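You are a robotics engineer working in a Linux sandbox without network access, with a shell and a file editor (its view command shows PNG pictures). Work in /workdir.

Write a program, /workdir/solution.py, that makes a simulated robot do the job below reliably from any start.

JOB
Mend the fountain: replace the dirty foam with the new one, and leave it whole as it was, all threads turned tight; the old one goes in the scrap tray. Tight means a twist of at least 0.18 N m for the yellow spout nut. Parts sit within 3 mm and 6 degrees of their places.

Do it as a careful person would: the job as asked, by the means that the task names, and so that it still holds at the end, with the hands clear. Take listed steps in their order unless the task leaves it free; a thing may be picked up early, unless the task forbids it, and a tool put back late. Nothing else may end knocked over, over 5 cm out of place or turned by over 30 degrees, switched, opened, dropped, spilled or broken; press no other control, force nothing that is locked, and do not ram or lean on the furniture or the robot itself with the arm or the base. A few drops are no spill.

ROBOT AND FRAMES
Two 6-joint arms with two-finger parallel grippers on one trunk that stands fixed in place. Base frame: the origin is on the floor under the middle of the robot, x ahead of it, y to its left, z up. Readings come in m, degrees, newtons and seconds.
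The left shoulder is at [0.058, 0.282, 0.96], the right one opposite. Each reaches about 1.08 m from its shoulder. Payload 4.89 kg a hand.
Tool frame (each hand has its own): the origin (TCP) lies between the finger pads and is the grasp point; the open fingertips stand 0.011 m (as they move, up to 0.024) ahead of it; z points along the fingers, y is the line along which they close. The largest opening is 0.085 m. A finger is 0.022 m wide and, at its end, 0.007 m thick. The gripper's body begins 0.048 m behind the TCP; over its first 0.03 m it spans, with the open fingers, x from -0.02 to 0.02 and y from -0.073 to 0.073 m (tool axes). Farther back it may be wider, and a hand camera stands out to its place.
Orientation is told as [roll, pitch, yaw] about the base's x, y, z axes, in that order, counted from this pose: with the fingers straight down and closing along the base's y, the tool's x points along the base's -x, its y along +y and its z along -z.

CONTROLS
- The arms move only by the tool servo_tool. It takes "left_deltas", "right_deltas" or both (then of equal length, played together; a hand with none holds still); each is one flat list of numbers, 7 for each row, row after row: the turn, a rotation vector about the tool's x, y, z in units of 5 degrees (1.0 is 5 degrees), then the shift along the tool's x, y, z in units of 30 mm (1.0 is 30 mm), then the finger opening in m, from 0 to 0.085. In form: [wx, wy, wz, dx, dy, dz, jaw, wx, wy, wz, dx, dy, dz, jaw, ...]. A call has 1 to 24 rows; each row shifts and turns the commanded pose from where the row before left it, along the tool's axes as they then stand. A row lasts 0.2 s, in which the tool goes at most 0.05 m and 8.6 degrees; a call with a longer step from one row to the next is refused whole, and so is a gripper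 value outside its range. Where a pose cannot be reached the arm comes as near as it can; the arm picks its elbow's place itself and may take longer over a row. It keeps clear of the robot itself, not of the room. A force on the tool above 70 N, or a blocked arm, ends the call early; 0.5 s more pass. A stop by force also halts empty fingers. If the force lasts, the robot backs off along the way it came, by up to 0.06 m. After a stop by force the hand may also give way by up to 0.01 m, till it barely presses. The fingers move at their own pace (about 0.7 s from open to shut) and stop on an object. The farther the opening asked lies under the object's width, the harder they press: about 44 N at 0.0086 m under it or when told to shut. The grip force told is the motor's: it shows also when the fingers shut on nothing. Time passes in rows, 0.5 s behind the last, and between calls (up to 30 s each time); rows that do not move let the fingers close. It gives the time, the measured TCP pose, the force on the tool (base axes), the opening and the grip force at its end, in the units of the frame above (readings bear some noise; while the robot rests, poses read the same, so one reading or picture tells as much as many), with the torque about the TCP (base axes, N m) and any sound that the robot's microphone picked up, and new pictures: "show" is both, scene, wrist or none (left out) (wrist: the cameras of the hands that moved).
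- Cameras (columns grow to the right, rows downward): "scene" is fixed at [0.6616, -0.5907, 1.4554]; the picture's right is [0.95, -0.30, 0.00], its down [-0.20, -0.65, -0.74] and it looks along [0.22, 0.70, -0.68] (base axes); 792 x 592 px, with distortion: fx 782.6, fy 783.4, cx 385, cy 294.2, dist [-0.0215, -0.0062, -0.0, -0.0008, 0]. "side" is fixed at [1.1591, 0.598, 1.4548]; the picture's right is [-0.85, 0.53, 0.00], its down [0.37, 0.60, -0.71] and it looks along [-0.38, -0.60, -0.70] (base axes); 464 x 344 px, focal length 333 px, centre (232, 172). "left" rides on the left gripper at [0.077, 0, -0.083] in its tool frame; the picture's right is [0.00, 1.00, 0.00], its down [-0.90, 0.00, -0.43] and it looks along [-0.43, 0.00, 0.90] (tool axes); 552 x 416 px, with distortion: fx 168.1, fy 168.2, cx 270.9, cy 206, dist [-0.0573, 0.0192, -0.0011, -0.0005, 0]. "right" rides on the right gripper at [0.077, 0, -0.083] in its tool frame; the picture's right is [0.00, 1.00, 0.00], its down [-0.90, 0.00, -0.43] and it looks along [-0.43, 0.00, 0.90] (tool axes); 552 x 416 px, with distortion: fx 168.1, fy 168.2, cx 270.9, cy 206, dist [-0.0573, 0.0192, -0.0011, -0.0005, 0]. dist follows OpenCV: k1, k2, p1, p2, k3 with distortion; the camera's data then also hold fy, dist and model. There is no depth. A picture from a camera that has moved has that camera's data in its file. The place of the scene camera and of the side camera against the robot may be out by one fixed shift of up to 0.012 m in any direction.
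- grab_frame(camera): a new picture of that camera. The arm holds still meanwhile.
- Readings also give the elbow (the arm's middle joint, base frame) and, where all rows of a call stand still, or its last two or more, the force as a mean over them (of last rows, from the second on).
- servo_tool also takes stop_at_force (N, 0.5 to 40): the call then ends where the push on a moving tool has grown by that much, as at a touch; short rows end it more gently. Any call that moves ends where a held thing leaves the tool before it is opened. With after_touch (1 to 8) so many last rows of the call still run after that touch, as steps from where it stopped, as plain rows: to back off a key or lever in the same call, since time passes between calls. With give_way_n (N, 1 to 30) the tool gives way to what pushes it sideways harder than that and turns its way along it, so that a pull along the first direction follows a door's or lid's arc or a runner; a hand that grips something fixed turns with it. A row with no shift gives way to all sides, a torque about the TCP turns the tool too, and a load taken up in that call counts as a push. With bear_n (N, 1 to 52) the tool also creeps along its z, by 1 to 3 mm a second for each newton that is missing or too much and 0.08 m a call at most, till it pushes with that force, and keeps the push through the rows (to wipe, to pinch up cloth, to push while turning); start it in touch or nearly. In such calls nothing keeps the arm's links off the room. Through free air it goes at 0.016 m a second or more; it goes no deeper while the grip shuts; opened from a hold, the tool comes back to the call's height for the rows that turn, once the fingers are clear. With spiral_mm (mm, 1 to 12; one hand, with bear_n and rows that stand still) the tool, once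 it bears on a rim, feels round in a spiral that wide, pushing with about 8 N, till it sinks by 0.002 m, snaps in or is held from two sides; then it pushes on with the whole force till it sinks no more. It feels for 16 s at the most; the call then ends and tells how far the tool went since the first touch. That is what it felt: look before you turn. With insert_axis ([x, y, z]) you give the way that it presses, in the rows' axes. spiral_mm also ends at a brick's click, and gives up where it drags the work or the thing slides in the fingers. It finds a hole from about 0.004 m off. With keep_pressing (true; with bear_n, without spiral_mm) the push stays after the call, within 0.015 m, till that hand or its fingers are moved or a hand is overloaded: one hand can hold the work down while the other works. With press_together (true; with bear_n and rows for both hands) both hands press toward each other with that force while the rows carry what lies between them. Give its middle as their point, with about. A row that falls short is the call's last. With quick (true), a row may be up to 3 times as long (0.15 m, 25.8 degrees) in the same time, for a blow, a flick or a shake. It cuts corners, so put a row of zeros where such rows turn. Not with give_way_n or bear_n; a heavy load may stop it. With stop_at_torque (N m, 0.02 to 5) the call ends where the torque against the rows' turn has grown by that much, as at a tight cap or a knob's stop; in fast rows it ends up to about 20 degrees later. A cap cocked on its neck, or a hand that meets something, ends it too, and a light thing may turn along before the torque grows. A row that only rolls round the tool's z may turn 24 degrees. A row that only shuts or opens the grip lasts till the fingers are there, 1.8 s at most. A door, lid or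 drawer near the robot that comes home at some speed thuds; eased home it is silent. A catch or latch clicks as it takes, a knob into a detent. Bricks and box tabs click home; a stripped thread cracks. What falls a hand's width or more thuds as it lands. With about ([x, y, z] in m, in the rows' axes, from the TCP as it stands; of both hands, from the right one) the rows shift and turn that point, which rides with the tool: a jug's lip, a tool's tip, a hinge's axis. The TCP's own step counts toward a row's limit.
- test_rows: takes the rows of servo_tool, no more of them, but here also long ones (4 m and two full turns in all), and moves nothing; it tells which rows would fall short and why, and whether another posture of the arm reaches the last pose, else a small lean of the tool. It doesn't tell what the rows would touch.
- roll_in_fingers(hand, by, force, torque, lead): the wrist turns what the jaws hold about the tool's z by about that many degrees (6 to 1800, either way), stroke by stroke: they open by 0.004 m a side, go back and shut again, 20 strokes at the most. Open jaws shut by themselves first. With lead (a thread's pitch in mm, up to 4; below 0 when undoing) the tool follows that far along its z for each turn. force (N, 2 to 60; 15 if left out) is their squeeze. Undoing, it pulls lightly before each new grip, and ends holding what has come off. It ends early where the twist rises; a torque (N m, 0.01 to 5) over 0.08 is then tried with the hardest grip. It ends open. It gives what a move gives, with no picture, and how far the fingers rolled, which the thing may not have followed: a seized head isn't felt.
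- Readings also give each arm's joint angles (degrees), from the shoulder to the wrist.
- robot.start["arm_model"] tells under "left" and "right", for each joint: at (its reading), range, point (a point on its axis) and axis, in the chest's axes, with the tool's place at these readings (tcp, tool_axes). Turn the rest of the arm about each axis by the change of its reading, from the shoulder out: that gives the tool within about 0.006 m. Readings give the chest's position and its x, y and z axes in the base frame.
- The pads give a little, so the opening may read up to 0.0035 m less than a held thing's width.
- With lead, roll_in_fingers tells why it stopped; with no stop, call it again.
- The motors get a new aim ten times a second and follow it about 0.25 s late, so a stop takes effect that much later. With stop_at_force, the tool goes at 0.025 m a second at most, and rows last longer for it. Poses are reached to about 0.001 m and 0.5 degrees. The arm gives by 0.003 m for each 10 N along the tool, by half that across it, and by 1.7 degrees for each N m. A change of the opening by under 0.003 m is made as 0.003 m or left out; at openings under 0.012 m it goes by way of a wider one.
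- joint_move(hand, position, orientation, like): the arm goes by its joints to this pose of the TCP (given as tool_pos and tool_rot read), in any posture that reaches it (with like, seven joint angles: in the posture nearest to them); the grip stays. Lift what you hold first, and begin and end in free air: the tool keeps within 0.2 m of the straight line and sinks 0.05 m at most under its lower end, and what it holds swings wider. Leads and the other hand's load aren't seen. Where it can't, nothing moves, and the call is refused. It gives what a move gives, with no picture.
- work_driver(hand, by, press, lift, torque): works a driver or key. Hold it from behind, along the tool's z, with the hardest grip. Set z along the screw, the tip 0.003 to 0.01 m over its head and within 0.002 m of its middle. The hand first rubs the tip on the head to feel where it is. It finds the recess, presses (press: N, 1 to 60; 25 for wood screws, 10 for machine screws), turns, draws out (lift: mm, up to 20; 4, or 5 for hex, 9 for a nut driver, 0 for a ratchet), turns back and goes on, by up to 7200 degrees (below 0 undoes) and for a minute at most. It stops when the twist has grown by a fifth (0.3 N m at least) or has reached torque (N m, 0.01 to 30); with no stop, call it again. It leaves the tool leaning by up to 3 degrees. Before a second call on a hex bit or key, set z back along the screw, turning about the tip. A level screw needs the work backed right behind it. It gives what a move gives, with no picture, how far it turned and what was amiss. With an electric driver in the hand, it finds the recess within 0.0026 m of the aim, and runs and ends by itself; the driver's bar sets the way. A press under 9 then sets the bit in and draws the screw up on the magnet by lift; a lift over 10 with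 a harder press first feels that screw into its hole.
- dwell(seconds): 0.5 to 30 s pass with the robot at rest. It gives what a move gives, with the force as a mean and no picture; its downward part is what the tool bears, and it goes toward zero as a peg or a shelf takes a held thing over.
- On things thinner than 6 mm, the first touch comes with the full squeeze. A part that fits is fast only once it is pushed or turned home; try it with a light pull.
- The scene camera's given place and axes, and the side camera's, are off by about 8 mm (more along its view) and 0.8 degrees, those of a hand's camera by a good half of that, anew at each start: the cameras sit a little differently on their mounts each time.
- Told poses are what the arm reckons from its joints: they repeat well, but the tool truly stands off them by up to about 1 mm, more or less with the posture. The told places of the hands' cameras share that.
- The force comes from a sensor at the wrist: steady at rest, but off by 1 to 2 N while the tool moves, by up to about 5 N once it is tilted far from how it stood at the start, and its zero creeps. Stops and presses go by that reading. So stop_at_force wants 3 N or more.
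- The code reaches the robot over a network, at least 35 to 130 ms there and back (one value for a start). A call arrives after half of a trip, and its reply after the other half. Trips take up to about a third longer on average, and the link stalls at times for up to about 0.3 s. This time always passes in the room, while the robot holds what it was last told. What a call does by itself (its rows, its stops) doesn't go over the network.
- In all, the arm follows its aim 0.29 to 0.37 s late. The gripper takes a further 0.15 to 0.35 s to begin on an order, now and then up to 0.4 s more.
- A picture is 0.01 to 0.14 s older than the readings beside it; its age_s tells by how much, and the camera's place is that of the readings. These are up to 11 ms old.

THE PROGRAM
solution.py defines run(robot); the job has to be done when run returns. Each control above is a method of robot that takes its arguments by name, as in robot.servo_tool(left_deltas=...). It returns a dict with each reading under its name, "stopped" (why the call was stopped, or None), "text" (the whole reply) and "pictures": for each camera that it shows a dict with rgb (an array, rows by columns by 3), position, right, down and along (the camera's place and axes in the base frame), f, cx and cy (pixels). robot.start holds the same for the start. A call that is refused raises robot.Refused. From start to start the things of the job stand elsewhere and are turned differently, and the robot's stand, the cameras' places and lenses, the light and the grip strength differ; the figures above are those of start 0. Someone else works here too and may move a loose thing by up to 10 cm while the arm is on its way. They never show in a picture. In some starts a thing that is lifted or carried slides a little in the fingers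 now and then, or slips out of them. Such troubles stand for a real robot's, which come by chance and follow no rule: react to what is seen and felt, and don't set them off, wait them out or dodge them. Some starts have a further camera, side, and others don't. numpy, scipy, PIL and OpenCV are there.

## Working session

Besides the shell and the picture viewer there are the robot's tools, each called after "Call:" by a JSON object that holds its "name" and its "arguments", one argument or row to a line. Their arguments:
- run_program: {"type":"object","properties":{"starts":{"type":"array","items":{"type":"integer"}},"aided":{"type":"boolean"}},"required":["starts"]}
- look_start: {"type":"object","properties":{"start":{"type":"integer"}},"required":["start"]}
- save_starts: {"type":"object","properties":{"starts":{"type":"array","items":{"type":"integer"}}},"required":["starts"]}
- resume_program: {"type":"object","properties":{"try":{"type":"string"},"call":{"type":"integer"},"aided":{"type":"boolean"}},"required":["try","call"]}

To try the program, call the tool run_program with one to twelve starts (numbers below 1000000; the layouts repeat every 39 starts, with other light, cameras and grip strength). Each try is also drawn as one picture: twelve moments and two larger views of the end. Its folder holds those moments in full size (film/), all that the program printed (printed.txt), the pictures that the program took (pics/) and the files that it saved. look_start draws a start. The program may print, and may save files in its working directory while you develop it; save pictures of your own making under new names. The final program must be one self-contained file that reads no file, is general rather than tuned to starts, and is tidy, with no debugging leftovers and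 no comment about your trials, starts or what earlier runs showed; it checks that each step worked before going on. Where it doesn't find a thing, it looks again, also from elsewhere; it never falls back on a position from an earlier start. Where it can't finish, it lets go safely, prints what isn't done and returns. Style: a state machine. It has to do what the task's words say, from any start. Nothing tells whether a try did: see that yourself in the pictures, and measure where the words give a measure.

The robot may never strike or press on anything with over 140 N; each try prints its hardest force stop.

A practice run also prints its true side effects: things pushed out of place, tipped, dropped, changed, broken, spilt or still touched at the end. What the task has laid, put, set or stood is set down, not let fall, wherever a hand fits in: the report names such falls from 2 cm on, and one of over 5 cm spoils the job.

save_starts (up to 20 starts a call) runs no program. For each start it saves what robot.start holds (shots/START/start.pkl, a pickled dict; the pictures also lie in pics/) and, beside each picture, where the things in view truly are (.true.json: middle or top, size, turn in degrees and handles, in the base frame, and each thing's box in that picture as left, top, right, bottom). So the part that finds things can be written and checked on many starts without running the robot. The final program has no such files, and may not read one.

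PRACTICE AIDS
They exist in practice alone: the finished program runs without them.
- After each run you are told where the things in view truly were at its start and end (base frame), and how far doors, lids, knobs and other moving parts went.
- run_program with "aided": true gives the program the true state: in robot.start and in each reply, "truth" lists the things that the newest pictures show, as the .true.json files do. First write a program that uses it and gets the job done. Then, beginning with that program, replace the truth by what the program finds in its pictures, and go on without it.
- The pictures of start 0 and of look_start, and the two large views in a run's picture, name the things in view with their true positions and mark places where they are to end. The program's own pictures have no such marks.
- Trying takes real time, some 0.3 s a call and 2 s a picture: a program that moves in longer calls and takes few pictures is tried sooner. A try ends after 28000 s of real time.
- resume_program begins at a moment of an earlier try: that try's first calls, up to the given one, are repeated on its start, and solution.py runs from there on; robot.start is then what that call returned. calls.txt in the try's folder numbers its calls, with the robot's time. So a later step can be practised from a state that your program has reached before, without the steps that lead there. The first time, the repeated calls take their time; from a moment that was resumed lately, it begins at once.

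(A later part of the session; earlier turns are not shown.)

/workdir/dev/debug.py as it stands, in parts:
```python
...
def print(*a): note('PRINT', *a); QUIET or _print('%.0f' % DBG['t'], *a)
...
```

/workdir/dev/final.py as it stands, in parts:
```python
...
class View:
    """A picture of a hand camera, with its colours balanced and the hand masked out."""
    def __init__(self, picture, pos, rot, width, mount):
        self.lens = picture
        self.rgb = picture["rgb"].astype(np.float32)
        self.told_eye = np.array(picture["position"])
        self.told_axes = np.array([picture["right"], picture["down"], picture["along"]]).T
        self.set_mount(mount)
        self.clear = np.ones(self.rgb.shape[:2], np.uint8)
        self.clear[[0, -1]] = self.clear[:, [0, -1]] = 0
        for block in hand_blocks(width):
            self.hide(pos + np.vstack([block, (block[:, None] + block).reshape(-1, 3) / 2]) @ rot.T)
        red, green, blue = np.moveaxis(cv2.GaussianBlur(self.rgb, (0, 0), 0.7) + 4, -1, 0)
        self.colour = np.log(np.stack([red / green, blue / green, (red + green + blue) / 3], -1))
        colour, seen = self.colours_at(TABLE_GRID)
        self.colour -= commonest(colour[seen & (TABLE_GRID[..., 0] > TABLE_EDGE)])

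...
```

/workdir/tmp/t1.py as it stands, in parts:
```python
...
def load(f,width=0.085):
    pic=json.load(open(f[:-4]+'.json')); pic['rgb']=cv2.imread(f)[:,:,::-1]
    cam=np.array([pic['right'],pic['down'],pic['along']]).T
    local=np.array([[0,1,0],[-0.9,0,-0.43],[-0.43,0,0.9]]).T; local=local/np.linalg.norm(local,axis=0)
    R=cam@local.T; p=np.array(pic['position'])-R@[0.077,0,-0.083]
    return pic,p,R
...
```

Call:
{"name": "run_program", "arguments": {
  "starts": [6084,7024,7025,7026,7029,7030,7035,7036,7037,7040,7041,7043]
}}

```text
start 6084: the program ran to its end; ended at 742 s after 391 calls; force stops 0; side effects: none; picture: runs/038_start6084/film.png
truly, at the start (base frame, m): dog fountain bowl middle [0.757, 0.059, 0.806], turned -96.0 degrees; new foam middle [0.934, 0.197, 0.754], turned 178.0 degrees; white strainer cage middle [0.757, 0.059, 0.787], turned -96.0 degrees; black carbon cartridge middle [0.757, 0.059, 0.816], turned -96.0 degrees; cream drinking dish middle [0.757, 0.059, 0.842], turned -96.0 degrees; yellow spout nut middle [0.757, 0.059, 0.872], turned -96.0 degrees; dirty foam middle [0.757, 0.059, 0.784], turned -96.0 degrees; scrap tray top [0.915, -0.16, 0.744], turned -90.0 degrees; scrap tray middle [0.915, -0.16, 0.75], turned -90.0 degrees
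truly, at the end (base frame, m): dog fountain bowl middle [0.758, 0.059, 0.806], turned -96.0 degrees; new foam middle [0.758, 0.058, 0.784], turned 173.0 degrees; white strainer cage middle [0.759, 0.058, 0.787], turned -96.0 degrees; black carbon cartridge middle [0.758, 0.058, 0.816], turned -92.0 degrees; cream drinking dish middle [0.758, 0.058, 0.842], turned -95.0 degrees; yellow spout nut middle [0.758, 0.059, 0.872], turned -12.0 degrees; dirty foam middle [0.916, -0.158, 0.758], turned -111.0 degrees; scrap tray top [0.915, -0.16, 0.744], turned -90.0 degrees
lift: the left arm stopped: stopped in row 7 (left hand): the held thing left the tool; the commanded pose is now the measured one
The spout nut is turned tight to 0.29 N m.
The fountain is whole, and the dirty foam is in the tray.

start 7024: the program ran to its end; ended at 740 s after 375 calls; force stops 0; side effects: none; picture: runs/038_start7024/film.png
truly, at the start (base frame, m): dog fountain bowl middle [0.909, 0.203, 0.806], turned -64.0 degrees; new foam middle [0.725, 0.013, 0.754], turned -140.0 degrees; white strainer cage middle [0.909, 0.203, 0.787], turned -64.0 degrees; black carbon cartridge middle [0.909, 0.203, 0.816], turned -64.0 degrees; cream drinking dish middle [0.909, 0.203, 0.842], turned -64.0 degrees; yellow spout nut middle [0.909, 0.203, 0.872], turned -64.0 degrees; dirty foam middle [0.909, 0.203, 0.784], turned -64.0 degrees; scrap tray top [0.965, -0.11, 0.744], turned -90.0 degrees
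truly, at the end (base frame, m): dog fountain bowl middle [0.908, 0.202, 0.806], turned -61.0 degrees; new foam middle [0.908, 0.202, 0.784], turned -125.0 degrees; white strainer cage middle [0.908, 0.202, 0.787], turned -62.0 degrees; black carbon cartridge middle [0.908, 0.202, 0.816], turned -64.0 degrees; cream drinking dish middle [0.909, 0.201, 0.842], turned -64.0 degrees; yellow spout nut middle [0.908, 0.202, 0.872], turned 31.0 degrees; dirty foam middle [0.965, -0.112, 0.758], turned -90.0 degrees; scrap tray top [0.965, -0.11, 0.744], turned -90.0 degrees
The spout nut is turned tight to 0.29 N m.
The fountain is whole, and the dirty foam is in the tray.

start 7025: the program ran to its end; ended at 1026 s after 652 calls; force stops 0; side effects: none; picture: runs/038_start7025/film.png
truly, at the start (base frame, m): dog fountain bowl middle [0.887, 0.234, 0.806], turned -88.0 degrees; new foam middle [0.85, 0.011, 0.754], turned 49.0 degrees; white strainer cage middle [0.887, 0.234, 0.787], turned -88.0 degrees; black carbon cartridge middle [0.887, 0.234, 0.816], turned -88.0 degrees; cream drinking dish middle [0.887, 0.234, 0.842], turned -88.0 degrees; yellow spout nut middle [0.887, 0.234, 0.872], turned -88.0 degrees; dirty foam middle [0.887, 0.234, 0.784], turned -88.0 degrees; scrap tray top [0.915, -0.11, 0.744], turned -90.0 degrees
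truly, at the end (base frame, m): dog fountain bowl middle [0.887, 0.234, 0.806], turned -88.0 degrees; new foam middle [0.886, 0.234, 0.784], turned 65.0 degrees; white strainer cage middle [0.977, 0.425, 0.757], turned -74.0 degrees; black carbon cartridge middle [0.739, 0.345, 0.751], turned -79.0 degrees; cream drinking dish middle [0.741, 0.539, 0.755], turned -63.0 degrees; yellow spout nut middle [0.785, 0.435, 0.755], turned 23.0 degrees; dirty foam middle [0.915, -0.109, 0.758], turned -109.0 degrees; scrap tray top [0.915, -0.11, 0.744], turned -90.0 degrees
pick: the cage has been moved
pick: the cage is not where it was
pick: the cage is not where it was
pick: the cage is not where it was
pick: the cage is not where it was
pick: the cage is not where it was
pick: the cage is not where it was
pick: the cage is not where it was
pick: the cage is not where it was
pick: the cage is not where it was
pick: the cage is not where it was
pick: the cage is not where it was
pick: the cage is not where it was
pick: the cage is not where it was
pick: the cage is not where it was
pick: the cage is not where it was
pick: the cage is not where it was
pick: the cage is not where it was
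pick: the cage is not where it was
pick: the cage is not where it was
pick: the cage is not where it was
pick: the cage is not where it was
pick: the cage is not where it was
pick: the cage is not where it was
pick: the cage is not where it was
pick: the cage is not where it was
pick: the cage is not where it was
pick: the cage is not where it was
pick: the cage is not where it was
pick: the cage is not where it was
Not done: the cage is not in place; the cartridge is not in place; the dish is not in place; the spout nut is not in place; the spout nut is not tight

start 7026: the program ran to its end; ended at 686 s after 383 calls; force stops 0; side effects: none; picture: runs/038_start7026/film.png
truly, at the start (base frame, m): dog fountain bowl middle [0.839, 0.239, 0.806], turned -78.0 degrees; new foam middle [0.821, -0.001, 0.754], turned 126.0 degrees; white strainer cage middle [0.839, 0.239, 0.787], turned -78.0 degrees; black carbon cartridge middle [0.839, 0.239, 0.816], turned -78.0 degrees; cream drinking dish middle [0.839, 0.239, 0.842], turned -78.0 degrees; yellow spout nut middle [0.839, 0.239, 0.872], turned -78.0 degrees; dirty foam middle [0.839, 0.239, 0.784], turned -78.0 degrees; scrap tray top [0.915, -0.16, 0.744], turned -90.0 degrees; scrap tray middle [0.915, -0.16, 0.75], turned -90.0 degrees
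truly, at the end (base frame, m): dog fountain bowl middle [0.84, 0.238, 0.806], turned -78.0 degrees; new foam middle [0.84, 0.239, 0.784], turned 144.0 degrees; white strainer cage middle [0.84, 0.239, 0.787], turned -78.0 degrees; black carbon cartridge middle [0.841, 0.238, 0.816], turned -81.0 degrees; cream drinking dish middle [0.841, 0.238, 0.842], turned -80.0 degrees; yellow spout nut middle [0.84, 0.238, 0.872], turned 11.0 degrees; dirty foam middle [0.916, -0.159, 0.758], turned -111.0 degrees; scrap tray top [0.915, -0.16, 0.744], turned -90.0 degrees
pick: the cartridge has been moved
pick: the cartridge has been moved
The spout nut is turned tight to 0.29 N m.
The fountain is whole, and the dirty foam is in the tray.

start 7029: the program ran to its end; ended at 712 s after 377 calls; force stops 0; side effects: none; picture: runs/038_start7029/film.png
truly, at the start (base frame, m): dog fountain bowl middle [0.895, 0.11, 0.806], turned -131.0 degrees; new foam middle [0.751, -0.088, 0.754], turned -64.0 degrees; white strainer cage middle [0.895, 0.11, 0.787], turned -131.0 degrees; cream drinking dish middle [0.895, 0.11, 0.842], turned -131.0 degrees; yellow spout nut middle [0.895, 0.11, 0.872], turned -131.0 degrees; dirty foam middle [0.895, 0.11, 0.784], turned -131.0 degrees; scrap tray top [0.965, -0.21, 0.744], turned -90.0 degrees
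truly, at the end (base frame, m): dog fountain bowl middle [0.895, 0.11, 0.806], turned -131.0 degrees; new foam middle [0.895, 0.111, 0.784], turned -45.0 degrees; white strainer cage middle [0.895, 0.111, 0.787], turned -132.0 degrees; black carbon cartridge middle [0.895, 0.111, 0.816], turned -133.0 degrees; cream drinking dish middle [0.895, 0.111, 0.842], turned -133.0 degrees; yellow spout nut middle [0.895, 0.11, 0.872], turned -40.0 degrees; dirty foam middle [0.963, -0.211, 0.758], turned -152.0 degrees; scrap tray top [0.965, -0.21, 0.744], turned -90.0 degrees
pick: the spout nut has been moved
The spout nut is turned tight to 0.30 N m.
The fountain is whole, and the dirty foam is in the tray.

start 7030: the program ran to its end; ended at 801 s after 439 calls; force stops 0; side effects: none; picture: runs/038_start7030/film.png
truly, at the start (base frame, m): dog fountain bowl middle [0.786, 0.175, 0.806], turned -94.0 degrees; new foam middle [0.799, -0.043, 0.754], turned 41.0 degrees; white strainer cage middle [0.786, 0.175, 0.787], turned -94.0 degrees; black carbon cartridge middle [0.786, 0.175, 0.816], turned -94.0 degrees; cream drinking dish middle [0.786, 0.175, 0.842], turned -94.0 degrees; yellow spout nut middle [0.786, 0.175, 0.872], turned -94.0 degrees; dirty foam middle [0.786, 0.175, 0.784], turned -94.0 degrees; scrap tray top [0.915, -0.11, 0.744], turned -90.0 degrees; scrap tray middle [0.915, -0.11, 0.75], turned -90.0 degrees
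truly, at the end (base frame, m): dog fountain bowl middle [0.787, 0.175, 0.806], turned -97.0 degrees; new foam middle [0.787, 0.174, 0.784], turned 57.0 degrees; white strainer cage middle [0.787, 0.175, 0.787], turned -94.0 degrees; black carbon cartridge middle [0.787, 0.175, 0.816], turned -95.0 degrees; cream drinking dish middle [0.787, 0.174, 0.842], turned -106.0 degrees; yellow spout nut middle [0.787, 0.175, 0.872], turned -7.0 degrees; dirty foam middle [0.916, -0.109, 0.758], turned -148.0 degrees; scrap tray top [0.915, -0.11, 0.744], turned -90.0 degrees
lift: the left arm stopped: stopped in row 14 (left hand): the held thing left the tool; the commanded pose is now the measured one
park: the dish has to be taken anew
lift: the dirty foam does not come up freely
park: the dirty foam has to be taken anew
scrap: the right arm stopped: stopped in row 5 (right hand): the held thing left the tool; the commanded pose is now the measured one
pick: the dish has been moved
The spout nut is turned tight to 0.27 N m.
The fountain is whole, and the dirty foam is in the tray.

start 7035: the program ran to its end; ended at 744 s after 391 calls; force stops 0; side effects: none; picture: runs/038_start7035/film.png
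truly, at the start (base frame, m): dog fountain bowl middle [0.825, 0.185, 0.806], turned -80.0 degrees; new foam middle [0.74, -0.021, 0.754], turned -143.0 degrees; white strainer cage middle [0.825, 0.185, 0.787], turned -80.0 degrees; black carbon cartridge middle [0.825, 0.185, 0.816], turned -80.0 degrees; cream drinking dish middle [0.825, 0.185, 0.842], turned -80.0 degrees; yellow spout nut middle [0.825, 0.185, 0.872], turned -80.0 degrees; dirty foam middle [0.825, 0.185, 0.784], turned -80.0 degrees; scrap tray top [0.915, -0.16, 0.744], turned -90.0 degrees
truly, at the end (base frame, m): dog fountain bowl middle [0.825, 0.185, 0.806], turned -80.0 degrees; new foam middle [0.825, 0.185, 0.784], turned -126.0 degrees; white strainer cage middle [0.825, 0.185, 0.787], turned -74.0 degrees; black carbon cartridge middle [0.824, 0.185, 0.816], turned -76.0 degrees; cream drinking dish middle [0.825, 0.185, 0.842], turned -80.0 degrees; yellow spout nut middle [0.825, 0.185, 0.872], turned 9.0 degrees; dirty foam middle [0.913, -0.159, 0.758], turned -103.0 degrees; scrap tray top [0.915, -0.16, 0.744], turned -90.0 degrees
pick: the new foam has been moved
The spout nut is turned tight to 0.28 N m.
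The fountain is whole, and the dirty foam is in the tray.

start 7036: the program ran to its end; ended at 672 s after 367 calls; force stops 0; side effects: none; picture: runs/038_start7036/film.png
truly, at the start (base frame, m): dog fountain bowl middle [0.802, 0.289, 0.806], turned -57.0 degrees; new foam middle [0.737, 0.023, 0.754], turned -54.0 degrees; white strainer cage middle [0.802, 0.289, 0.787], turned -57.0 degrees; black carbon cartridge middle [0.802, 0.289, 0.816], turned -57.0 degrees; cream drinking dish middle [0.802, 0.289, 0.842], turned -57.0 degrees; yellow spout nut middle [0.802, 0.289, 0.872], turned -57.0 degrees; dirty foam middle [0.802, 0.289, 0.784], turned -57.0 degrees; scrap tray top [0.915, -0.16, 0.744], turned -90.0 degrees
truly, at the end (base frame, m): dog fountain bowl middle [0.802, 0.289, 0.806], turned -57.0 degrees; new foam middle [0.801, 0.29, 0.784], turned -25.0 degrees; white strainer cage middle [0.802, 0.289, 0.787], turned -58.0 degrees; black carbon cartridge middle [0.802, 0.289, 0.816], turned -59.0 degrees; cream drinking dish middle [0.802, 0.29, 0.842], turned -59.0 degrees; yellow spout nut middle [0.802, 0.289, 0.872], turned 37.0 degrees; dirty foam middle [0.913, -0.159, 0.758], turned -90.0 degrees; scrap tray top [0.915, -0.16, 0.744], turned -90.0 degrees
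The spout nut is turned tight to 0.28 N m.
The fountain is whole, and the dirty foam is in the tray.

start 7037: the program ran to its end; ended at 647 s after 341 calls; force stops 0; side effects: none; picture: runs/038_start7037/film.png
truly, at the start (base frame, m): dog fountain bowl middle [0.878, 0.185, 0.806], turned -42.0 degrees; new foam middle [0.803, -0.01, 0.754], turned -118.0 degrees; white strainer cage middle [0.878, 0.185, 0.787], turned -42.0 degrees; cream drinking dish middle [0.878, 0.185, 0.842], turned -42.0 degrees; yellow spout nut middle [0.878, 0.185, 0.872], turned -42.0 degrees; dirty foam middle [0.878, 0.185, 0.784], turned -42.0 degrees; scrap tray top [0.763, -0.151, 0.744], turned -124.0 degrees; scrap tray middle [0.763, -0.151, 0.75], turned -124.0 degrees
truly, at the end (base frame, m): dog fountain bowl middle [0.878, 0.186, 0.806], turned -43.0 degrees; new foam middle [0.879, 0.186, 0.784], turned -104.0 degrees; white strainer cage middle [0.878, 0.186, 0.787], turned -43.0 degrees; black carbon cartridge middle [0.878, 0.186, 0.816], turned -42.0 degrees; cream drinking dish middle [0.879, 0.185, 0.842], turned -44.0 degrees; yellow spout nut middle [0.878, 0.186, 0.872], turned 51.0 degrees; dirty foam middle [0.764, -0.152, 0.758], turned -63.0 degrees; scrap tray top [0.763, -0.151, 0.744], turned -124.0 degrees
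The spout nut is turned tight to 0.26 N m.
The fountain is whole, and the dirty foam is in the tray.

start 7040: the program ran to its end; ended at 702 s after 381 calls; force stops 0; side effects: none; picture: runs/038_start7040/film.png
truly, at the start (base frame, m): dog fountain bowl middle [0.855, 0.148, 0.806], turned -79.0 degrees; new foam middle [0.823, -0.074, 0.754], turned -72.0 degrees; white strainer cage middle [0.855, 0.148, 0.787], turned -79.0 degrees; black carbon cartridge middle [0.855, 0.148, 0.816], turned -79.0 degrees; cream drinking dish middle [0.855, 0.148, 0.842], turned -79.0 degrees; yellow spout nut middle [0.855, 0.148, 0.872], turned -79.0 degrees; dirty foam middle [0.855, 0.148, 0.784], turned -79.0 degrees; scrap tray top [0.915, -0.26, 0.744], turned -90.0 degrees
truly, at the end (base frame, m): dog fountain bowl middle [0.855, 0.147, 0.806], turned -79.0 degrees; new foam middle [0.855, 0.148, 0.784], turned -57.0 degrees; white strainer cage middle [0.855, 0.148, 0.787], turned -78.0 degrees; black carbon cartridge middle [0.855, 0.147, 0.816], turned -78.0 degrees; cream drinking dish middle [0.856, 0.147, 0.842], turned -80.0 degrees; yellow spout nut middle [0.855, 0.147, 0.872], turned 14.0 degrees; dirty foam middle [0.916, -0.258, 0.758], turned -110.0 degrees; scrap tray top [0.915, -0.26, 0.744], turned -90.0 degrees
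The spout nut is turned tight to 0.30 N m.
The fountain is whole, and the dirty foam is in the tray.

start 7041: the program ran to its end; ended at 686 s after 369 calls; force stops 0; side effects: none; picture: runs/038_start7041/film.png
truly, at the start (base frame, m): dog fountain bowl middle [0.855, 0.071, 0.806], turned -151.0 degrees; new foam middle [0.676, -0.164, 0.754], turned -41.0 degrees; white strainer cage middle [0.855, 0.071, 0.787], turned -151.0 degrees; black carbon cartridge middle [0.855, 0.071, 0.816], turned -151.0 degrees; cream drinking dish middle [0.855, 0.071, 0.842], turned -151.0 degrees; yellow spout nut middle [0.855, 0.071, 0.872], turned -151.0 degrees; dirty foam middle [0.855, 0.071, 0.784], turned -151.0 degrees; scrap tray top [0.915, -0.21, 0.744], turned -90.0 degrees; scrap tray middle [0.915, -0.21, 0.75], turned -90.0 degrees
truly, at the end (base frame, m): dog fountain bowl middle [0.855, 0.071, 0.806], turned -152.0 degrees; new foam middle [0.854, 0.072, 0.784], turned -23.0 degrees; white strainer cage middle [0.855, 0.071, 0.787], turned -150.0 degrees; black carbon cartridge middle [0.854, 0.071, 0.816], turned -151.0 degrees; cream drinking dish middle [0.854, 0.072, 0.842], turned -153.0 degrees; yellow spout nut middle [0.855, 0.071, 0.872], turned -48.0 degrees; dirty foam middle [0.917, -0.21, 0.758], turned -169.0 degrees; scrap tray top [0.915, -0.21, 0.744], turned -90.0 degrees
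The spout nut is turned tight to 0.27 N m.
The fountain is whole, and the dirty foam is in the tray.

start 7043: the program ran to its end; ended at 688 s after 370 calls; force stops 0; side effects: none; picture: runs/038_start7043/film.png
truly, at the start (base frame, m): dog fountain bowl middle [0.843, 0.166, 0.806], turned -116.0 degrees; new foam middle [0.787, -0.014, 0.754], turned -132.0 degrees; white strainer cage middle [0.843, 0.166, 0.787], turned -116.0 degrees; black carbon cartridge middle [0.843, 0.166, 0.816], turned -116.0 degrees; cream drinking dish middle [0.843, 0.166, 0.842], turned -116.0 degrees; yellow spout nut middle [0.843, 0.166, 0.872], turned -116.0 degrees; dirty foam middle [0.843, 0.166, 0.784], turned -116.0 degrees; scrap tray top [0.915, -0.16, 0.744], turned -90.0 degrees
truly, at the end (base frame, m): dog fountain bowl middle [0.844, 0.166, 0.806], turned -116.0 degrees; new foam middle [0.844, 0.166, 0.784], turned -116.0 degrees; white strainer cage middle [0.843, 0.166, 0.787], turned -115.0 degrees; black carbon cartridge middle [0.844, 0.166, 0.816], turned -115.0 degrees; cream drinking dish middle [0.844, 0.166, 0.842], turned -117.0 degrees; yellow spout nut middle [0.844, 0.166, 0.872], turned -24.0 degrees; dirty foam middle [0.916, -0.159, 0.758], turned -146.0 degrees; scrap tray top [0.915, -0.16, 0.744], turned -90.0 degrees
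The spout nut is turned tight to 0.28 N m.
The fountain is whole, and the dirty foam is in the tray.
```

```bash
cd /workdir/tmp && cat > U.py <<'E'
from L import *
import json,os
def upics(run):
    out=[]
    for f in sorted(glob.glob(f'/workdir/runs/{run}/pics/*.json'),key=lambda f:int(os.path.basename(f).split('_')[0])):
        n,cam=os.path.basename(f)[:-5].split('_')[:2]
        if cam in('left','right') and int(n)>0: out.append((int(n),cam,f))
    return out
def uview(item,width=0.077,mount=np.zeros(6)):
    pic=json.load(open(item[2])); pic['rgb']=cv2.imread(item[2][:-5]+'.png')[:,:,::-1].copy()
    r,d,a=(np.array(pic[k]) for k in('right','down','along'))
    x=-0.903*d-0.43*a; z=-0.43*d+0.903*a; R=np.array([x/np.linalg.norm(x),r,z/np.linalg.norm(z)]).T
    return View(pic,np.array(pic['position'])-R@[0.077,0,-0.083],R,width,mount)
E
python - <<'E'
from U import *
P=upics('038_start7025'); o=[]
for it in P[-14:-8]:
    im=cv2.imread(it[2][:-5]+'.png'); cv2.putText(im,str(it[0]),(4,16),0,0.6,(0,0,255),2); o.append(im); print(it[0],json.load(open(it[2]))['position'])
cv2.imwrite('a.png',cv2.resize(np.vstack([np.hstack(o[:3]),np.hstack(o[3:])]),None,fx=.85,fy=.85))
E
```

```text
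664 [0.9061, 0.5287, 1.0647]
667 [0.9425, 0.2894, 1.0645]
670 [0.9931, 0.4192, 1.037]
672 [0.9938, 0.4197, 0.9284]
678 [0.9937, 0.4204, 1.0645]
681 [0.9066, 0.5299, 1.0639]
```

View /workdir/tmp/a.png

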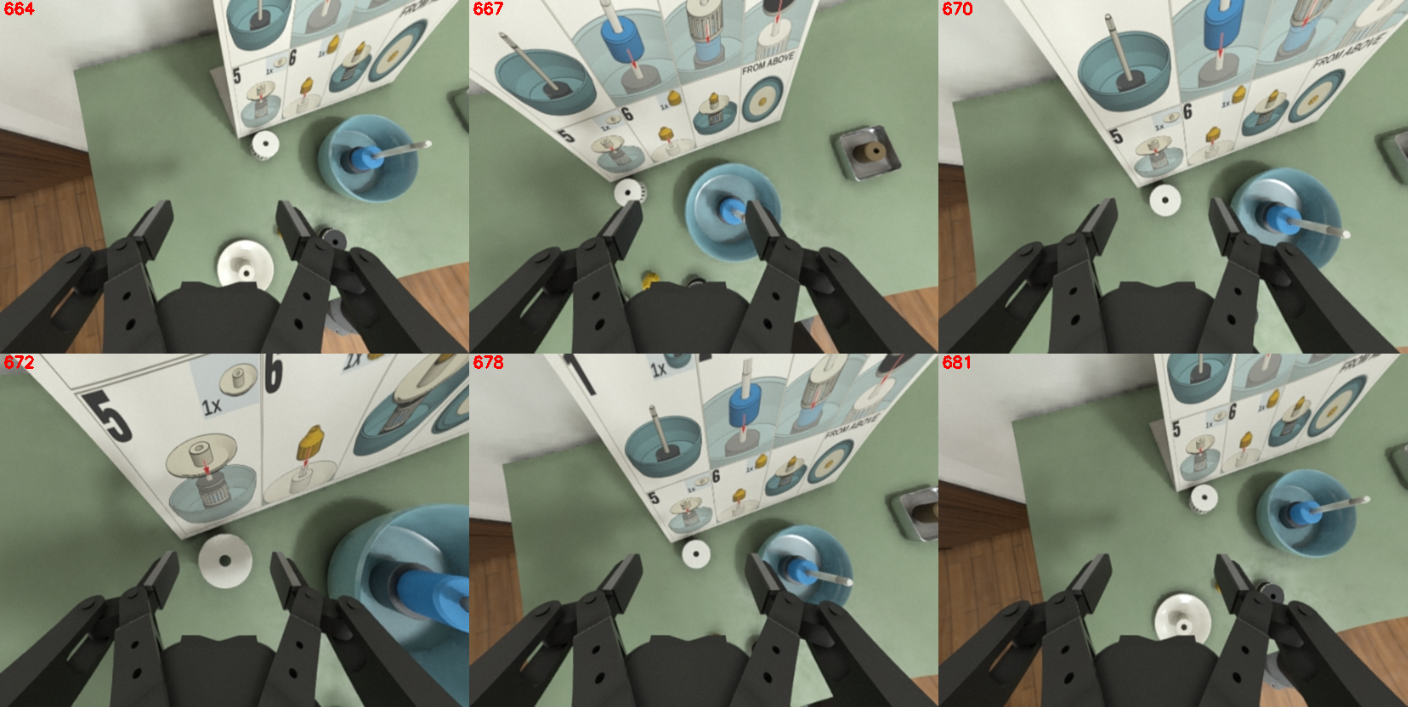

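```bash
cd /workdir; cat dev/p/1_head.py; cat tmp/U.py
```

```text
"""Replace the foam of a dog fountain.

One arm unscrews the spout nut, lifts the parts off the fountain's pipe and sets
them on free spots of the table; then it threads them back over the new foam and
tightens the nut. The other arm helps where the first does not reach. Everything
is found with the hand cameras. `Job` is the state machine: each state is a
method that returns the next one.
"""
import copy
import itertools
import math
from collections import Counter
from dataclasses import dataclass

import cv2
import numpy as np
from scipy import ndimage, optimize
from scipy.spatial.transform import Rotation

# ------------------------------------------------------------------- the things

UP = np.array([0.0, 0.0, 1.0])
TABLE = 0.74        # height of the table's top
TABLE_EDGE = 0.62   # the table begins a little nearer than this
PIPE_TOP = 0.132    # this and the other heights count from the table
SHOULDER = 0.117    # where the pipe narrows to its threaded stud
THREAD = 0.008      # how far the nut travels on its thread
PITCH = 0.0013
FLAT = 36.0         # degrees from one flat of the nut to the next
TIGHT = 0.26        # N m; the twist asked, and room for the sensor's noise
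LEAN = 32.0         # degrees; keeps the palm off the pipe and the camera over it


@dataclass(frozen=True)
class Thing:
    """A thing of the job. A place is always that of the middle of its foot."""
    name: str
    colour: str
    rims: tuple                 # (radius, height) of the circles that make its outline
    height: float
    shade: tuple = (-9.0, 9.0)  # its log brightness against the table's
    seat: float = 0.0           # height of its foot in the whole fountain
    grasp: float = 0.0          # height of the grip over its foot
    waist: float = 0.0          # the same for a grip from the side
    width: float = 0.0          # its width there
    lean: float = LEAN          # of the hand that takes it
    soft: bool = False
    corners: float = 1.0        # how far the corners of a square thing reach, in radii

    @property
    def radius(self):
        return max(self.rims)[0]


FOAM_RIMS = ((0.0219, 0.0), (0.0219, 0.028))
BOWL = Thing("bowl", "teal", ((0.077, 0.0), (0.0898, 0.0543)), 0.055)
PUMP = Thing("pump", "grey", ((0.026, 0.008), (0.026, 0.030)), 0.030)
PIPE = Thing("pipe", "grey", ((0.006, 0.030), (0.006, PIPE_TOP)), PIPE_TOP)
TRAY = Thing("scrap tray", "grey", ((0.055, 0.02),), 0.02, corners=1.38)
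OLD_FOAM = Thing("dirty foam", "brown", FOAM_RIMS, 0.028,
                 seat=0.030, grasp=0.021, waist=0.014, width=0.044, soft=True)
NEW_FOAM = Thing("new foam", "blue", FOAM_RIMS, 0.028,
                 seat=0.030, grasp=0.021, waist=0.014, width=0.044, soft=True)
CAGE = Thing("cage", "grey", ((0.0277, 0.0), (0.0277, 0.035)), 0.035, shade=(-0.15, 9.0),
             seat=0.030, grasp=0.025, waist=0.0175, width=0.055)
CARTRIDGE = Thing("cartridge", "grey", ((0.0259, 0.0), (0.0259, 0.022)), 0.022,
                  shade=(-9.0, -0.15), seat=0.065, grasp=0.021, waist=0.011, width=0.051)
DISH = Thing("dish", "grey", ((0.0579, 0.0142),), 0.030, shade=(-0.15, 9.0),
             seat=0.087, grasp=0.030, waist=0.022, width=0.030)
NUT = Thing("spout nut", "yellow", ((0.0151, 0.0), (0.0151, 0.0162), (0.0048, 0.030)), 0.030,
            seat=0.117, grasp=0.0185, waist=0.012, width=0.030, lean=0.0)
WORN = [OLD_FOAM, CAGE, CARTRIDGE, DISH, NUT]
MENDED = [NEW_FOAM, CAGE, CARTRIDGE, DISH, NUT]


class Setback(Exception):
    """A step did not work as planned; the job goes on in the state `then`, or takes stock."""

    def __init__(self, text, then=None):
        super().__init__(text)
        self.then = then


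def gap(a, b):
    """Level distance between two points."""
    return math.hypot(a[0] - b[0], a[1] - b[1])


def heading(degrees):
    """Level unit vector of that azimuth."""
    return np.array([math.cos(math.radians(degrees)), math.sin(math.radians(degrees)), 0.0])


from L import *
import json,os
def upics(run):
    out=[]
    for f in sorted(glob.glob(f'/workdir/runs/{run}/pics/*.json'),key=lambda f:int(os.path.basename(f).split('_')[0])):
        n,cam=os.path.basename(f)[:-5].split('_')[:2]
        if cam in('left','right') and int(n)>0: out.append((int(n),cam,f))
    return out
def uview(item,width=0.077,mount=np.zeros(6)):
    pic=json.load(open(item[2])); pic['rgb']=cv2.imread(item[2][:-5]+'.png')[:,:,::-1].copy()
    r,d,a=(np.array(pic[k]) for k in('right','down','along'))
    x=-0.903*d-0.43*a; z=-0.43*d+0.903*a; R=np.array([x/np.linalg.norm(x),r,z/np.linalg.norm(z)]).T
    return View(pic,np.array(pic['position'])-R@[0.077,0,-0.083],R,width,mount)
```

```bash
cd /workdir; cat dev/p/2_vision.py
```

```text
# ----------------------------------------------------------------------- vision

# ln(red / green) and ln(blue / green), both counted from the table's.
COLOURS = {"table": (0.0, 0.0), "teal": (-0.17, 0.23), "blue": (-0.48, 0.46),
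           "yellow": (0.27, -0.7), "grey": (0.1, 0.15), "brown": (0.23, -0.09)}
CIRCLE = np.array([heading(a) for a in range(360)])
NORMALS = CIRCLE[::4, :2]


def level_grid(xs, ys, z):
    return np.stack(np.meshgrid(xs, ys, [z], indexing="ij"), -1)[:, :, 0]


MAP_CELL = 0.005
TABLE_GRID = level_grid(np.arange(0.5, 1.2, MAP_CELL), np.arange(-0.6, 0.8, MAP_CELL), TABLE)


def likeness(colour, name):
    """How much nearer the colours are to the named one than to any other, 0 to 1."""
    away = {key: np.hypot(colour[..., 0] - a, colour[..., 1] - b)
            for key, (a, b) in COLOURS.items()}
    own = away.pop(name)
    other = np.min(list(away.values()), 0)
    return np.clip(0.5 + (other - own) / (other + own + 1e-6), 0, 1)


def commonest(colours):
    """The commonest hue among the colours, with its usual brightness."""
    if not len(colours):
        return 0.0
    edges = np.arange(-0.6, 0.6, 0.01)
    count = cv2.GaussianBlur(np.histogram2d(*colours.T[:2], [edges, edges])[0], (0, 0), 1.5)
    hue = edges[list(np.unravel_index(count.argmax(), count.shape))] + 0.005
    away = np.linalg.norm(colours[:, :2] - hue, axis=1)
    return np.median(colours[away < away.min() + 0.05], 0)


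def outline(thing):
    """Points about a round thing's foot whose hull is its outline."""
    return np.vstack([CIRCLE * r + UP * h for r, h in thing.rims])


def fingertip(width):
    """How far the fingertips stand ahead of the TCP at an opening."""
    return math.sqrt(0.0572 ** 2 - (width / 2 - 0.0049) ** 2) - 0.0321


def hand_blocks(width):
    """Corners, in the tool frame, of convex blocks that cover the gripper."""
    tip, half = fingertip(width), width / 2
    one_side = [
        [(0.011, half, tip), (0.011, half + 0.008, tip),
         (0.011, half, tip - 0.04), (0.012, half + 0.014, tip - 0.04)],
        [(0.014, half, tip - 0.038), (0.014, half + 0.026, tip - 0.036),
         (0.014, half + 0.034, tip - 0.052), (0.02, 0.073, -0.08), (0.02, 0.01, -0.08)],
        [(0.02, half - 0.003, tip - 0.044), (0.02, half + 0.014, tip - 0.042),
         (0.02, 0.03, -0.08), (0.02, 0.004, -0.08)],
        [(0.013, 0.0, -0.05), (0.013, 0.03, -0.05), (0.028, 0.04, -0.07),
         (0.05, 0.12, -0.085), (0.05, 0.0, -0.085)]]
    return [np.array([(sx * x, sy * y, z) for x, y, z in block for sx in (-1, 1)])
            for block in one_side for sy in (-1, 1)]


class View:
    """A picture of a hand camera, with its colours balanced and the hand masked out."""

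    def __init__(self, picture, pos, rot, width, mount):
        self.lens = picture
        self.rgb = picture["rgb"].astype(np.float32)
        self.told_eye = np.array(picture["position"])
        self.told_axes = np.array([picture["right"], picture["down"], picture["along"]]).T
        self.set_mount(mount)
        self.clear = np.ones(self.rgb.shape[:2], np.uint8)
        self.clear[[0, -1]] = self.clear[:, [0, -1]] = 0
        for block in hand_blocks(width):
            self.hide(pos + np.vstack([block, (block[:, None] + block).reshape(-1, 3) / 2]) @ rot.T)
        red, green, blue = np.moveaxis(cv2.GaussianBlur(self.rgb, (0, 0), 0.7) + 4, -1, 0)
        self.colour = np.log(np.stack([red / green, blue / green, (red + green + blue) / 3], -1))
        colour, seen = self.colours_at(TABLE_GRID)
        self.colour -= commonest(colour[seen & (TABLE_GRID[..., 0] > TABLE_EDGE)])

    def set_mount(self, mount):
        """Correct the camera's told place by a shift and a turn in its own axes."""
        self.doubt = 0.0 if mount.any() else 0.025     # how far off the place may still be
        self.eye = self.told_eye + self.told_axes @ mount[:3]
        self.axes = self.told_axes @ Rotation.from_rotvec(mount[3:]).as_matrix()
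        return self

    def hide(self, points):
        hull = cv2.convexHull(self.project(points).round().astype(np.int32))
        cv2.fillConvexPoly(self.clear, hull, 0)
        cv2.polylines(self.clear, [hull], True, 0, 4)

    def without(self, points):
        """The same view with the hull of these points masked out too."""
        view = copy.copy(self)
        view.clear = self.clear.copy()
        view.hide(points)
        return view

    def project(self, points):
        lens = self.lens
        local = (points - self.eye) @ self.axes
        depth = np.maximum(local[..., 2], 1e-3)
        x, y = local[..., 0] / depth, local[..., 1] / depth
        k1, k2, p1, p2, k3 = lens.get("dist", np.zeros(5))
        r = np.minimum(x * x + y * y, 6.0)
        gain = 1 + r * (k1 + r * (k2 + r * k3))
        fx, fy = lens["f"], lens.get("fy", lens["f"])
        u = lens["cx"] + fx * (x * gain + 2 * p1 * x * y + p2 * (r + 2 * x * x))
        v = lens["cy"] + fy * (y * gain + 2 * p2 * x * y + p1 * (r + 2 * y * y))
        return np.clip(np.stack([u, v], -1), -3000, 3000)

    @staticmethod
    def sample(image, pixels):
        """The image's values at a two-dimensional array of pixels."""
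        return cv2.remap(image, pixels.astype(np.float32), None, cv2.INTER_LINEAR)

    def sees(self, pixels):
        return self.sample(self.clear, pixels) > 0

    def colours_at(self, grid):
        pixels = self.project(grid)
        return self.sample(self.colour, pixels), self.sees(pixels)

    def edges(self, points, colour, reach):
        """Where a colour ends near the outline of the points, along each of the NORMALS.

        Returns the outline's points (as indices), the edge's pixels, which edges
        were found, and which parts of the outline are in sight.
        """
        pixels = self.project(points)
        index = np.argmax(pixels @ NORMALS.T, 0)
        steps = np.arange(-reach - 2, reach + 2.01, 0.25)
        rays = pixels[index][:, None] + steps[:, None] * NORMALS[:, None]
        like = likeness(self.sample(self.colour, rays), colour)
        fall = like[:, :-16] - like[:, 16:]
        best = np.argmax(fall + like[:, 5:-11] - like[:, 11:-5], 1)
        edge = pixels[index] + steps[best + 8, None] * NORMALS
        seen = self.sees(np.stack([edge, pixels[index]], 1)).all(1)
        found = seen & (fall[np.arange(len(best)), best] > 0.4)
        if found.any():
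            edge += self.edge_shift(edge, found)[:, None] * NORMALS
        return index, edge, found, seen

    def edge_shift(self, edge, found):
        """Shift to where half of the background shows, whatever the light on the thing."""
        steps = np.arange(-4, 4.01, 0.25)
        rgb = self.sample(self.rgb, edge[:, None] + steps[:, None] * NORMALS[:, None])
        inner, outer = steps <= -2.5, steps >= 2.5
        own = np.median(rgb[found][:, inner].mean(1), 0) + 1e-3
        own /= np.linalg.norm(own)
        ground = rgb[:, outer].mean(1)
        ground -= np.outer(ground @ own, own)
        share = np.einsum("nsc,nc->ns", rgb, ground) / ((ground ** 2).sum(1)[:, None] + 1e-6)
        base = share[:, inner].mean(1, keepdims=True)
        share = np.clip((share - base) / np.maximum(1 - base, 0.2), 0, 1)
        return (0.5 - share[:, np.abs(steps) <= 2.5]).sum(1) * 0.25


def fit(model, guess, spread, reaches=(10, 5, 3, 2)):
    """Fit outlines to edges; model(x) lists (view, points, colour).

    Returns x and the share of the outlines in sight that lies on an edge.
    """
    guess, weight = np.array(guess, float), np.array(spread, float) ** -2
    x = guess.copy()

    def misses(x, edges):
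        pairs = zip(model(x), edges)
        return np.concatenate([((view.project(points[index]) - edge) * NORMALS).sum(1)[found]
                               for (view, points, _), (index, edge, found, _) in pairs])

    for reach in reaches:
        edges = [view.edges(points, colour, reach) for view, points, colour in model(x)]
        if sum(found.sum() for _, _, found, _ in edges) < 10:
            return guess, 0.0
        for _ in range(4):
            miss = misses(x, edges)
            slope = np.stack([misses(x + d, edges) - miss for d in np.eye(len(x)) * 1e-5], 1) / 1e-5
            trust = 4 / (1 + (miss / max(0.35, 2 * np.median(np.abs(miss)))) ** 2) ** 2
            x -= np.linalg.solve(slope.T @ (slope * trust[:, None]) + np.diag(weight),
                                 slope.T @ (trust * miss) + weight * (x - guess))
    in_sight = sum(seen.sum() for _, _, _, seen in edges)
    return x, (np.abs(misses(x, edges)) < 1.0).sum() / max(in_sight, 30 * len(edges))


def measure(view, thing, place, spread=(0.01, 0.01, 1e-5), points=None):
    """The exact place of an upright round thing that is about there, and how well it fits."""
    points = outline(thing) if points is None else points
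    return fit(lambda x: [(view, x + points, thing.colour)], place, spread)


def patches(view, thing, around, span):
    """Places near `around` that show the thing's colour in its shape and size, with scores."""
    radius, top = max(thing.rims)
    level = around[2] + np.mean([h for _, h in thing.rims])
    cell = radius / 14 * (view.eye[2] - level) / (view.eye[2] - around[2] - top)
    steps = np.arange(-span - 22 * cell, span + 22 * cell, cell)
    grid = level_grid(around[0] + steps, around[1] + steps, level)
    colour, seen = view.colours_at(grid)
    in_shade = (colour[..., 2] > thing.shade[0]) & (colour[..., 2] < thing.shade[1])
    own, ground = likeness(colour, thing.colour) * in_shade, likeness(colour, "table")
    if thing is BOWL:
        own = own + 0.7 * likeness(colour, "grey")      # the dish covers much of it
    else:
        ground = ground + likeness(colour, "teal") + (span < 0.05) * likeness(colour, "grey")
    own, ground = own * seen, ground * seen

    def mean(image, ring):
        return cv2.filter2D(image.astype(np.float32), -1, ring / ring.sum(),
                            borderType=cv2.BORDER_CONSTANT)

    def scores(size):
        inside, outside = (size > 0.5) & (size <= 1), (size > 1) & (size < 1.4)
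        seen_in, seen_out = (np.maximum(mean(seen, ring), 0.35) for ring in (inside, outside))
        contrast = mean(own, inside) / seen_in - mean(own, outside) / seen_out
        on_ground = mean(ground, outside) > 0.3 * seen_out
        return (contrast - 0.15 * (2 - seen_in - seen_out)) * on_ground

    u, v = np.mgrid[-28:29, -28:29] / 14
    if thing is TRAY:
        score = np.max([scores(np.maximum(abs(c * u + s * v), abs(c * v - s * u)))
                        for c, s, _ in CIRCLE[:90:9]], 0)
    else:
        score = scores(np.hypot(u, v))
    peaks = (score > 0.25) & (score == cv2.dilate(score, np.ones((21, 21), np.uint8)))
    found = [(np.array([x, y, around[2]]), s) for (x, y, _), s in zip(grid[peaks], score[peaks])]
    return sorted(found, key=lambda patch: -patch[1])[:3]


def locate(views, thing, around, span):
    """Place of an upright thing within `span` of `around`, at that height; None if not seen."""
    best, best_score = None, 0.72 if thing is TRAY else 0.2
    for view in views:
        for place, score in patches(view, thing, around, span):
            if thing is not TRAY:
                free, match = measure(view, thing, place, (0.01, 0.01, 0.003))
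                leeway = 0.06 * np.linalg.norm(view.eye - free) + view.doubt
                sized = abs(free[2] - around[2]) < leeway
                score *= match * sized * (match > (0.35 if thing is BOWL else 0.5))
                place, _ = measure(view, thing, [*free[:2], around[2]])
            if score > best_score and gap(place, around) < span:
                best, best_score = place, score
    return best


def lumps(views, part, table):
    """Points over the marked cells of the table at which all views show the part's colour."""
    grid = TABLE_GRID[:, :, None] + np.arange(0.008, 0.15, MAP_CELL)[:, None] * UP
    votes = count = 0
    for view in views:
        colour, seen = view.colours_at(grid.reshape(len(grid), -1, 3))
        votes, count = votes + likeness(colour, part.colour) * seen, count + seen
    solid = ((votes / np.maximum(count, 2)) ** 4).reshape(grid.shape[:3])
    size = part.radius / MAP_CELL
    score = (ndimage.gaussian_filter(solid, size / 2, mode="constant")
             - ndimage.gaussian_filter(solid, [size * 1.5, size * 1.5, size / 2], mode="constant"))
    peaks = (score > 0.1) & (score == ndimage.maximum_filter(score, 7)) & table[..., None]
    return grid[peaks][np.argsort(-score[peaks])][:4]


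def posed(part, pose):
    """A part's outline at a pose: the place of its waist, then a rotation vector."""
    return pose[:3] + Rotation.from_rotvec(pose[3:6]).apply(outline(part)[::6] - UP * part.waist)


def axis_of(pose):
    return Rotation.from_rotvec(pose[3:6]).apply(UP)


def fit_pose(views, part, lump):
    """The pose in which a part best covers its colour round a lump, and how well it fits."""
    square = np.stack(np.mgrid[-20:21, -20:21], -1)
    samples, shown = [], []
    for view in views:
        step = view.lens["f"] * (part.radius + 0.005) / ((lump - view.eye) @ view.axes[:, 2]) / 12
        pixels = view.project(lump) + square * step
        seen = view.sees(pixels)
        samples.append((view, step, pixels[seen] @ NORMALS[::2].T))
        shown += list(likeness(view.sample(view.colour, pixels), part.colour)[seen])
    shown = np.array(shown)

    def misses(pose):
        points = posed(part, pose)
        outside = [(along - (view.project(points) @ NORMALS[::2].T).max(0)).max(1) / step
                   for view, step, along in samples]
        return np.append(np.clip(0.5 - np.concatenate(outside) / 2, 0, 1) - shown, pose[5])

    tilts = (1.0, 1.6, 2.2) if part is NUT else (1.0,)
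    turns = [np.zeros(3)] + [tilt * heading(a) for tilt in tilts for a in range(0, 360, 72)]
    fits = [optimize.least_squares(misses, [*lump, *turn], x_scale=[0.003] * 3 + [0.2] * 3,
                                   max_nfev=25, ftol=1e-3) for turn in turns]
    # Seen end on, an upright nut looks like one on its tip, where it could not stay.
    best = min(fits, key=lambda found: found.cost * (1 + (axis_of(found.x)[2] < -0.85)))
    spread = [0.01] * 3 + [0.01 if part is NUT else 0.3] * 2 + [0.001]
    pose, match = fit(lambda pose: [(view, posed(part, pose), part.colour) for view in views],
                      best.x, spread, reaches=(5, 3, 3, 2))
    return pose, match * (1 - np.abs(best.fun).sum() / (shown.sum() + 300))


def find_stray(views, part, table, top):
    """Waist and axis of a part that may lie anyhow; None if it is not seen.

    Where its two ends look alike, the one that points more towards `top` is its top.
    """
    fits = [fit_pose(views, part, lump) for lump in lumps(views, part, table)]
    pose, match = max(fits, key=lambda found: found[1], default=(None, 0.0))
    if match < 0.4:
        return None
    waist, axis = pose[:3], axis_of(pose)
    if part is CAGE and abs(axis[2]) > 0.7:
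        # Only its top has a bore, which is darker than what lies round it.
        ends = waist + np.outer([1, -1], axis * part.waist)
        light = sum(view.colours_at(ends[None])[0][0, :, 2] for view in views)
        top = axis * (light[1] - light[0])
    return waist, -axis if part is not NUT and axis @ top < 0 else axis


def fit_fountain(views, place, mount, place_spread):
    """Fit the place of the whole fountain together with the mount of the views' camera."""
    shapes = [(outline(thing) + UP * thing.seat, thing.colour) for thing in (BOWL, DISH, NUT)]

    def model(x):
        return [(view, x[:3] + points, colour)
                for view in [copy.copy(view).set_mount(x[3:]) for view in views]
                for points, colour in shapes]

    x, match = fit(model, [*place, *mount], [*place_spread, 0.003, 0.003, 0.007, *[0.007] * 3],
                   reaches=(14, 10, 7, 5, 3, 2))
    return x[:3], x[3:], match


class TableMap:
    """Which spots of the table were seen bare, and which hold something else."""

    def __init__(self, views, places):
        bare = np.zeros(TABLE_GRID.shape[:2], bool)
        shown = bare.copy()
        for view in views:
            colour, seen = view.colours_at(TABLE_GRID)
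            sure = seen & (cv2.blur(likeness(colour, "table") * seen, (3, 3)) > 0.8)
            bare |= sure
            shown |= seen
        for thing, place in places.items():
            away = np.linalg.norm((TABLE_GRID - place)[..., :2], axis=-1)
            bare |= away < 1.45 * thing.radius + 0.015      # known things are kept off otherwise
        bare = cv2.medianBlur(bare.astype(np.uint8), 3)
        self.room = cv2.distanceTransform(np.pad(bare, 1), cv2.DIST_L2, 5)[1:-1, 1:-1] * MAP_CELL
        # What is not table beyond the fountain may stand up, as the leaflet does.
        beyond = TABLE_GRID[..., 0] > places[BOWL][0]
        self.walls = TABLE_GRID[shown & beyond & (bare == 0)][::3]

    def spots(self, room):
        return TABLE_GRID[::3, ::3][self.room[::3, ::3] > room]
```

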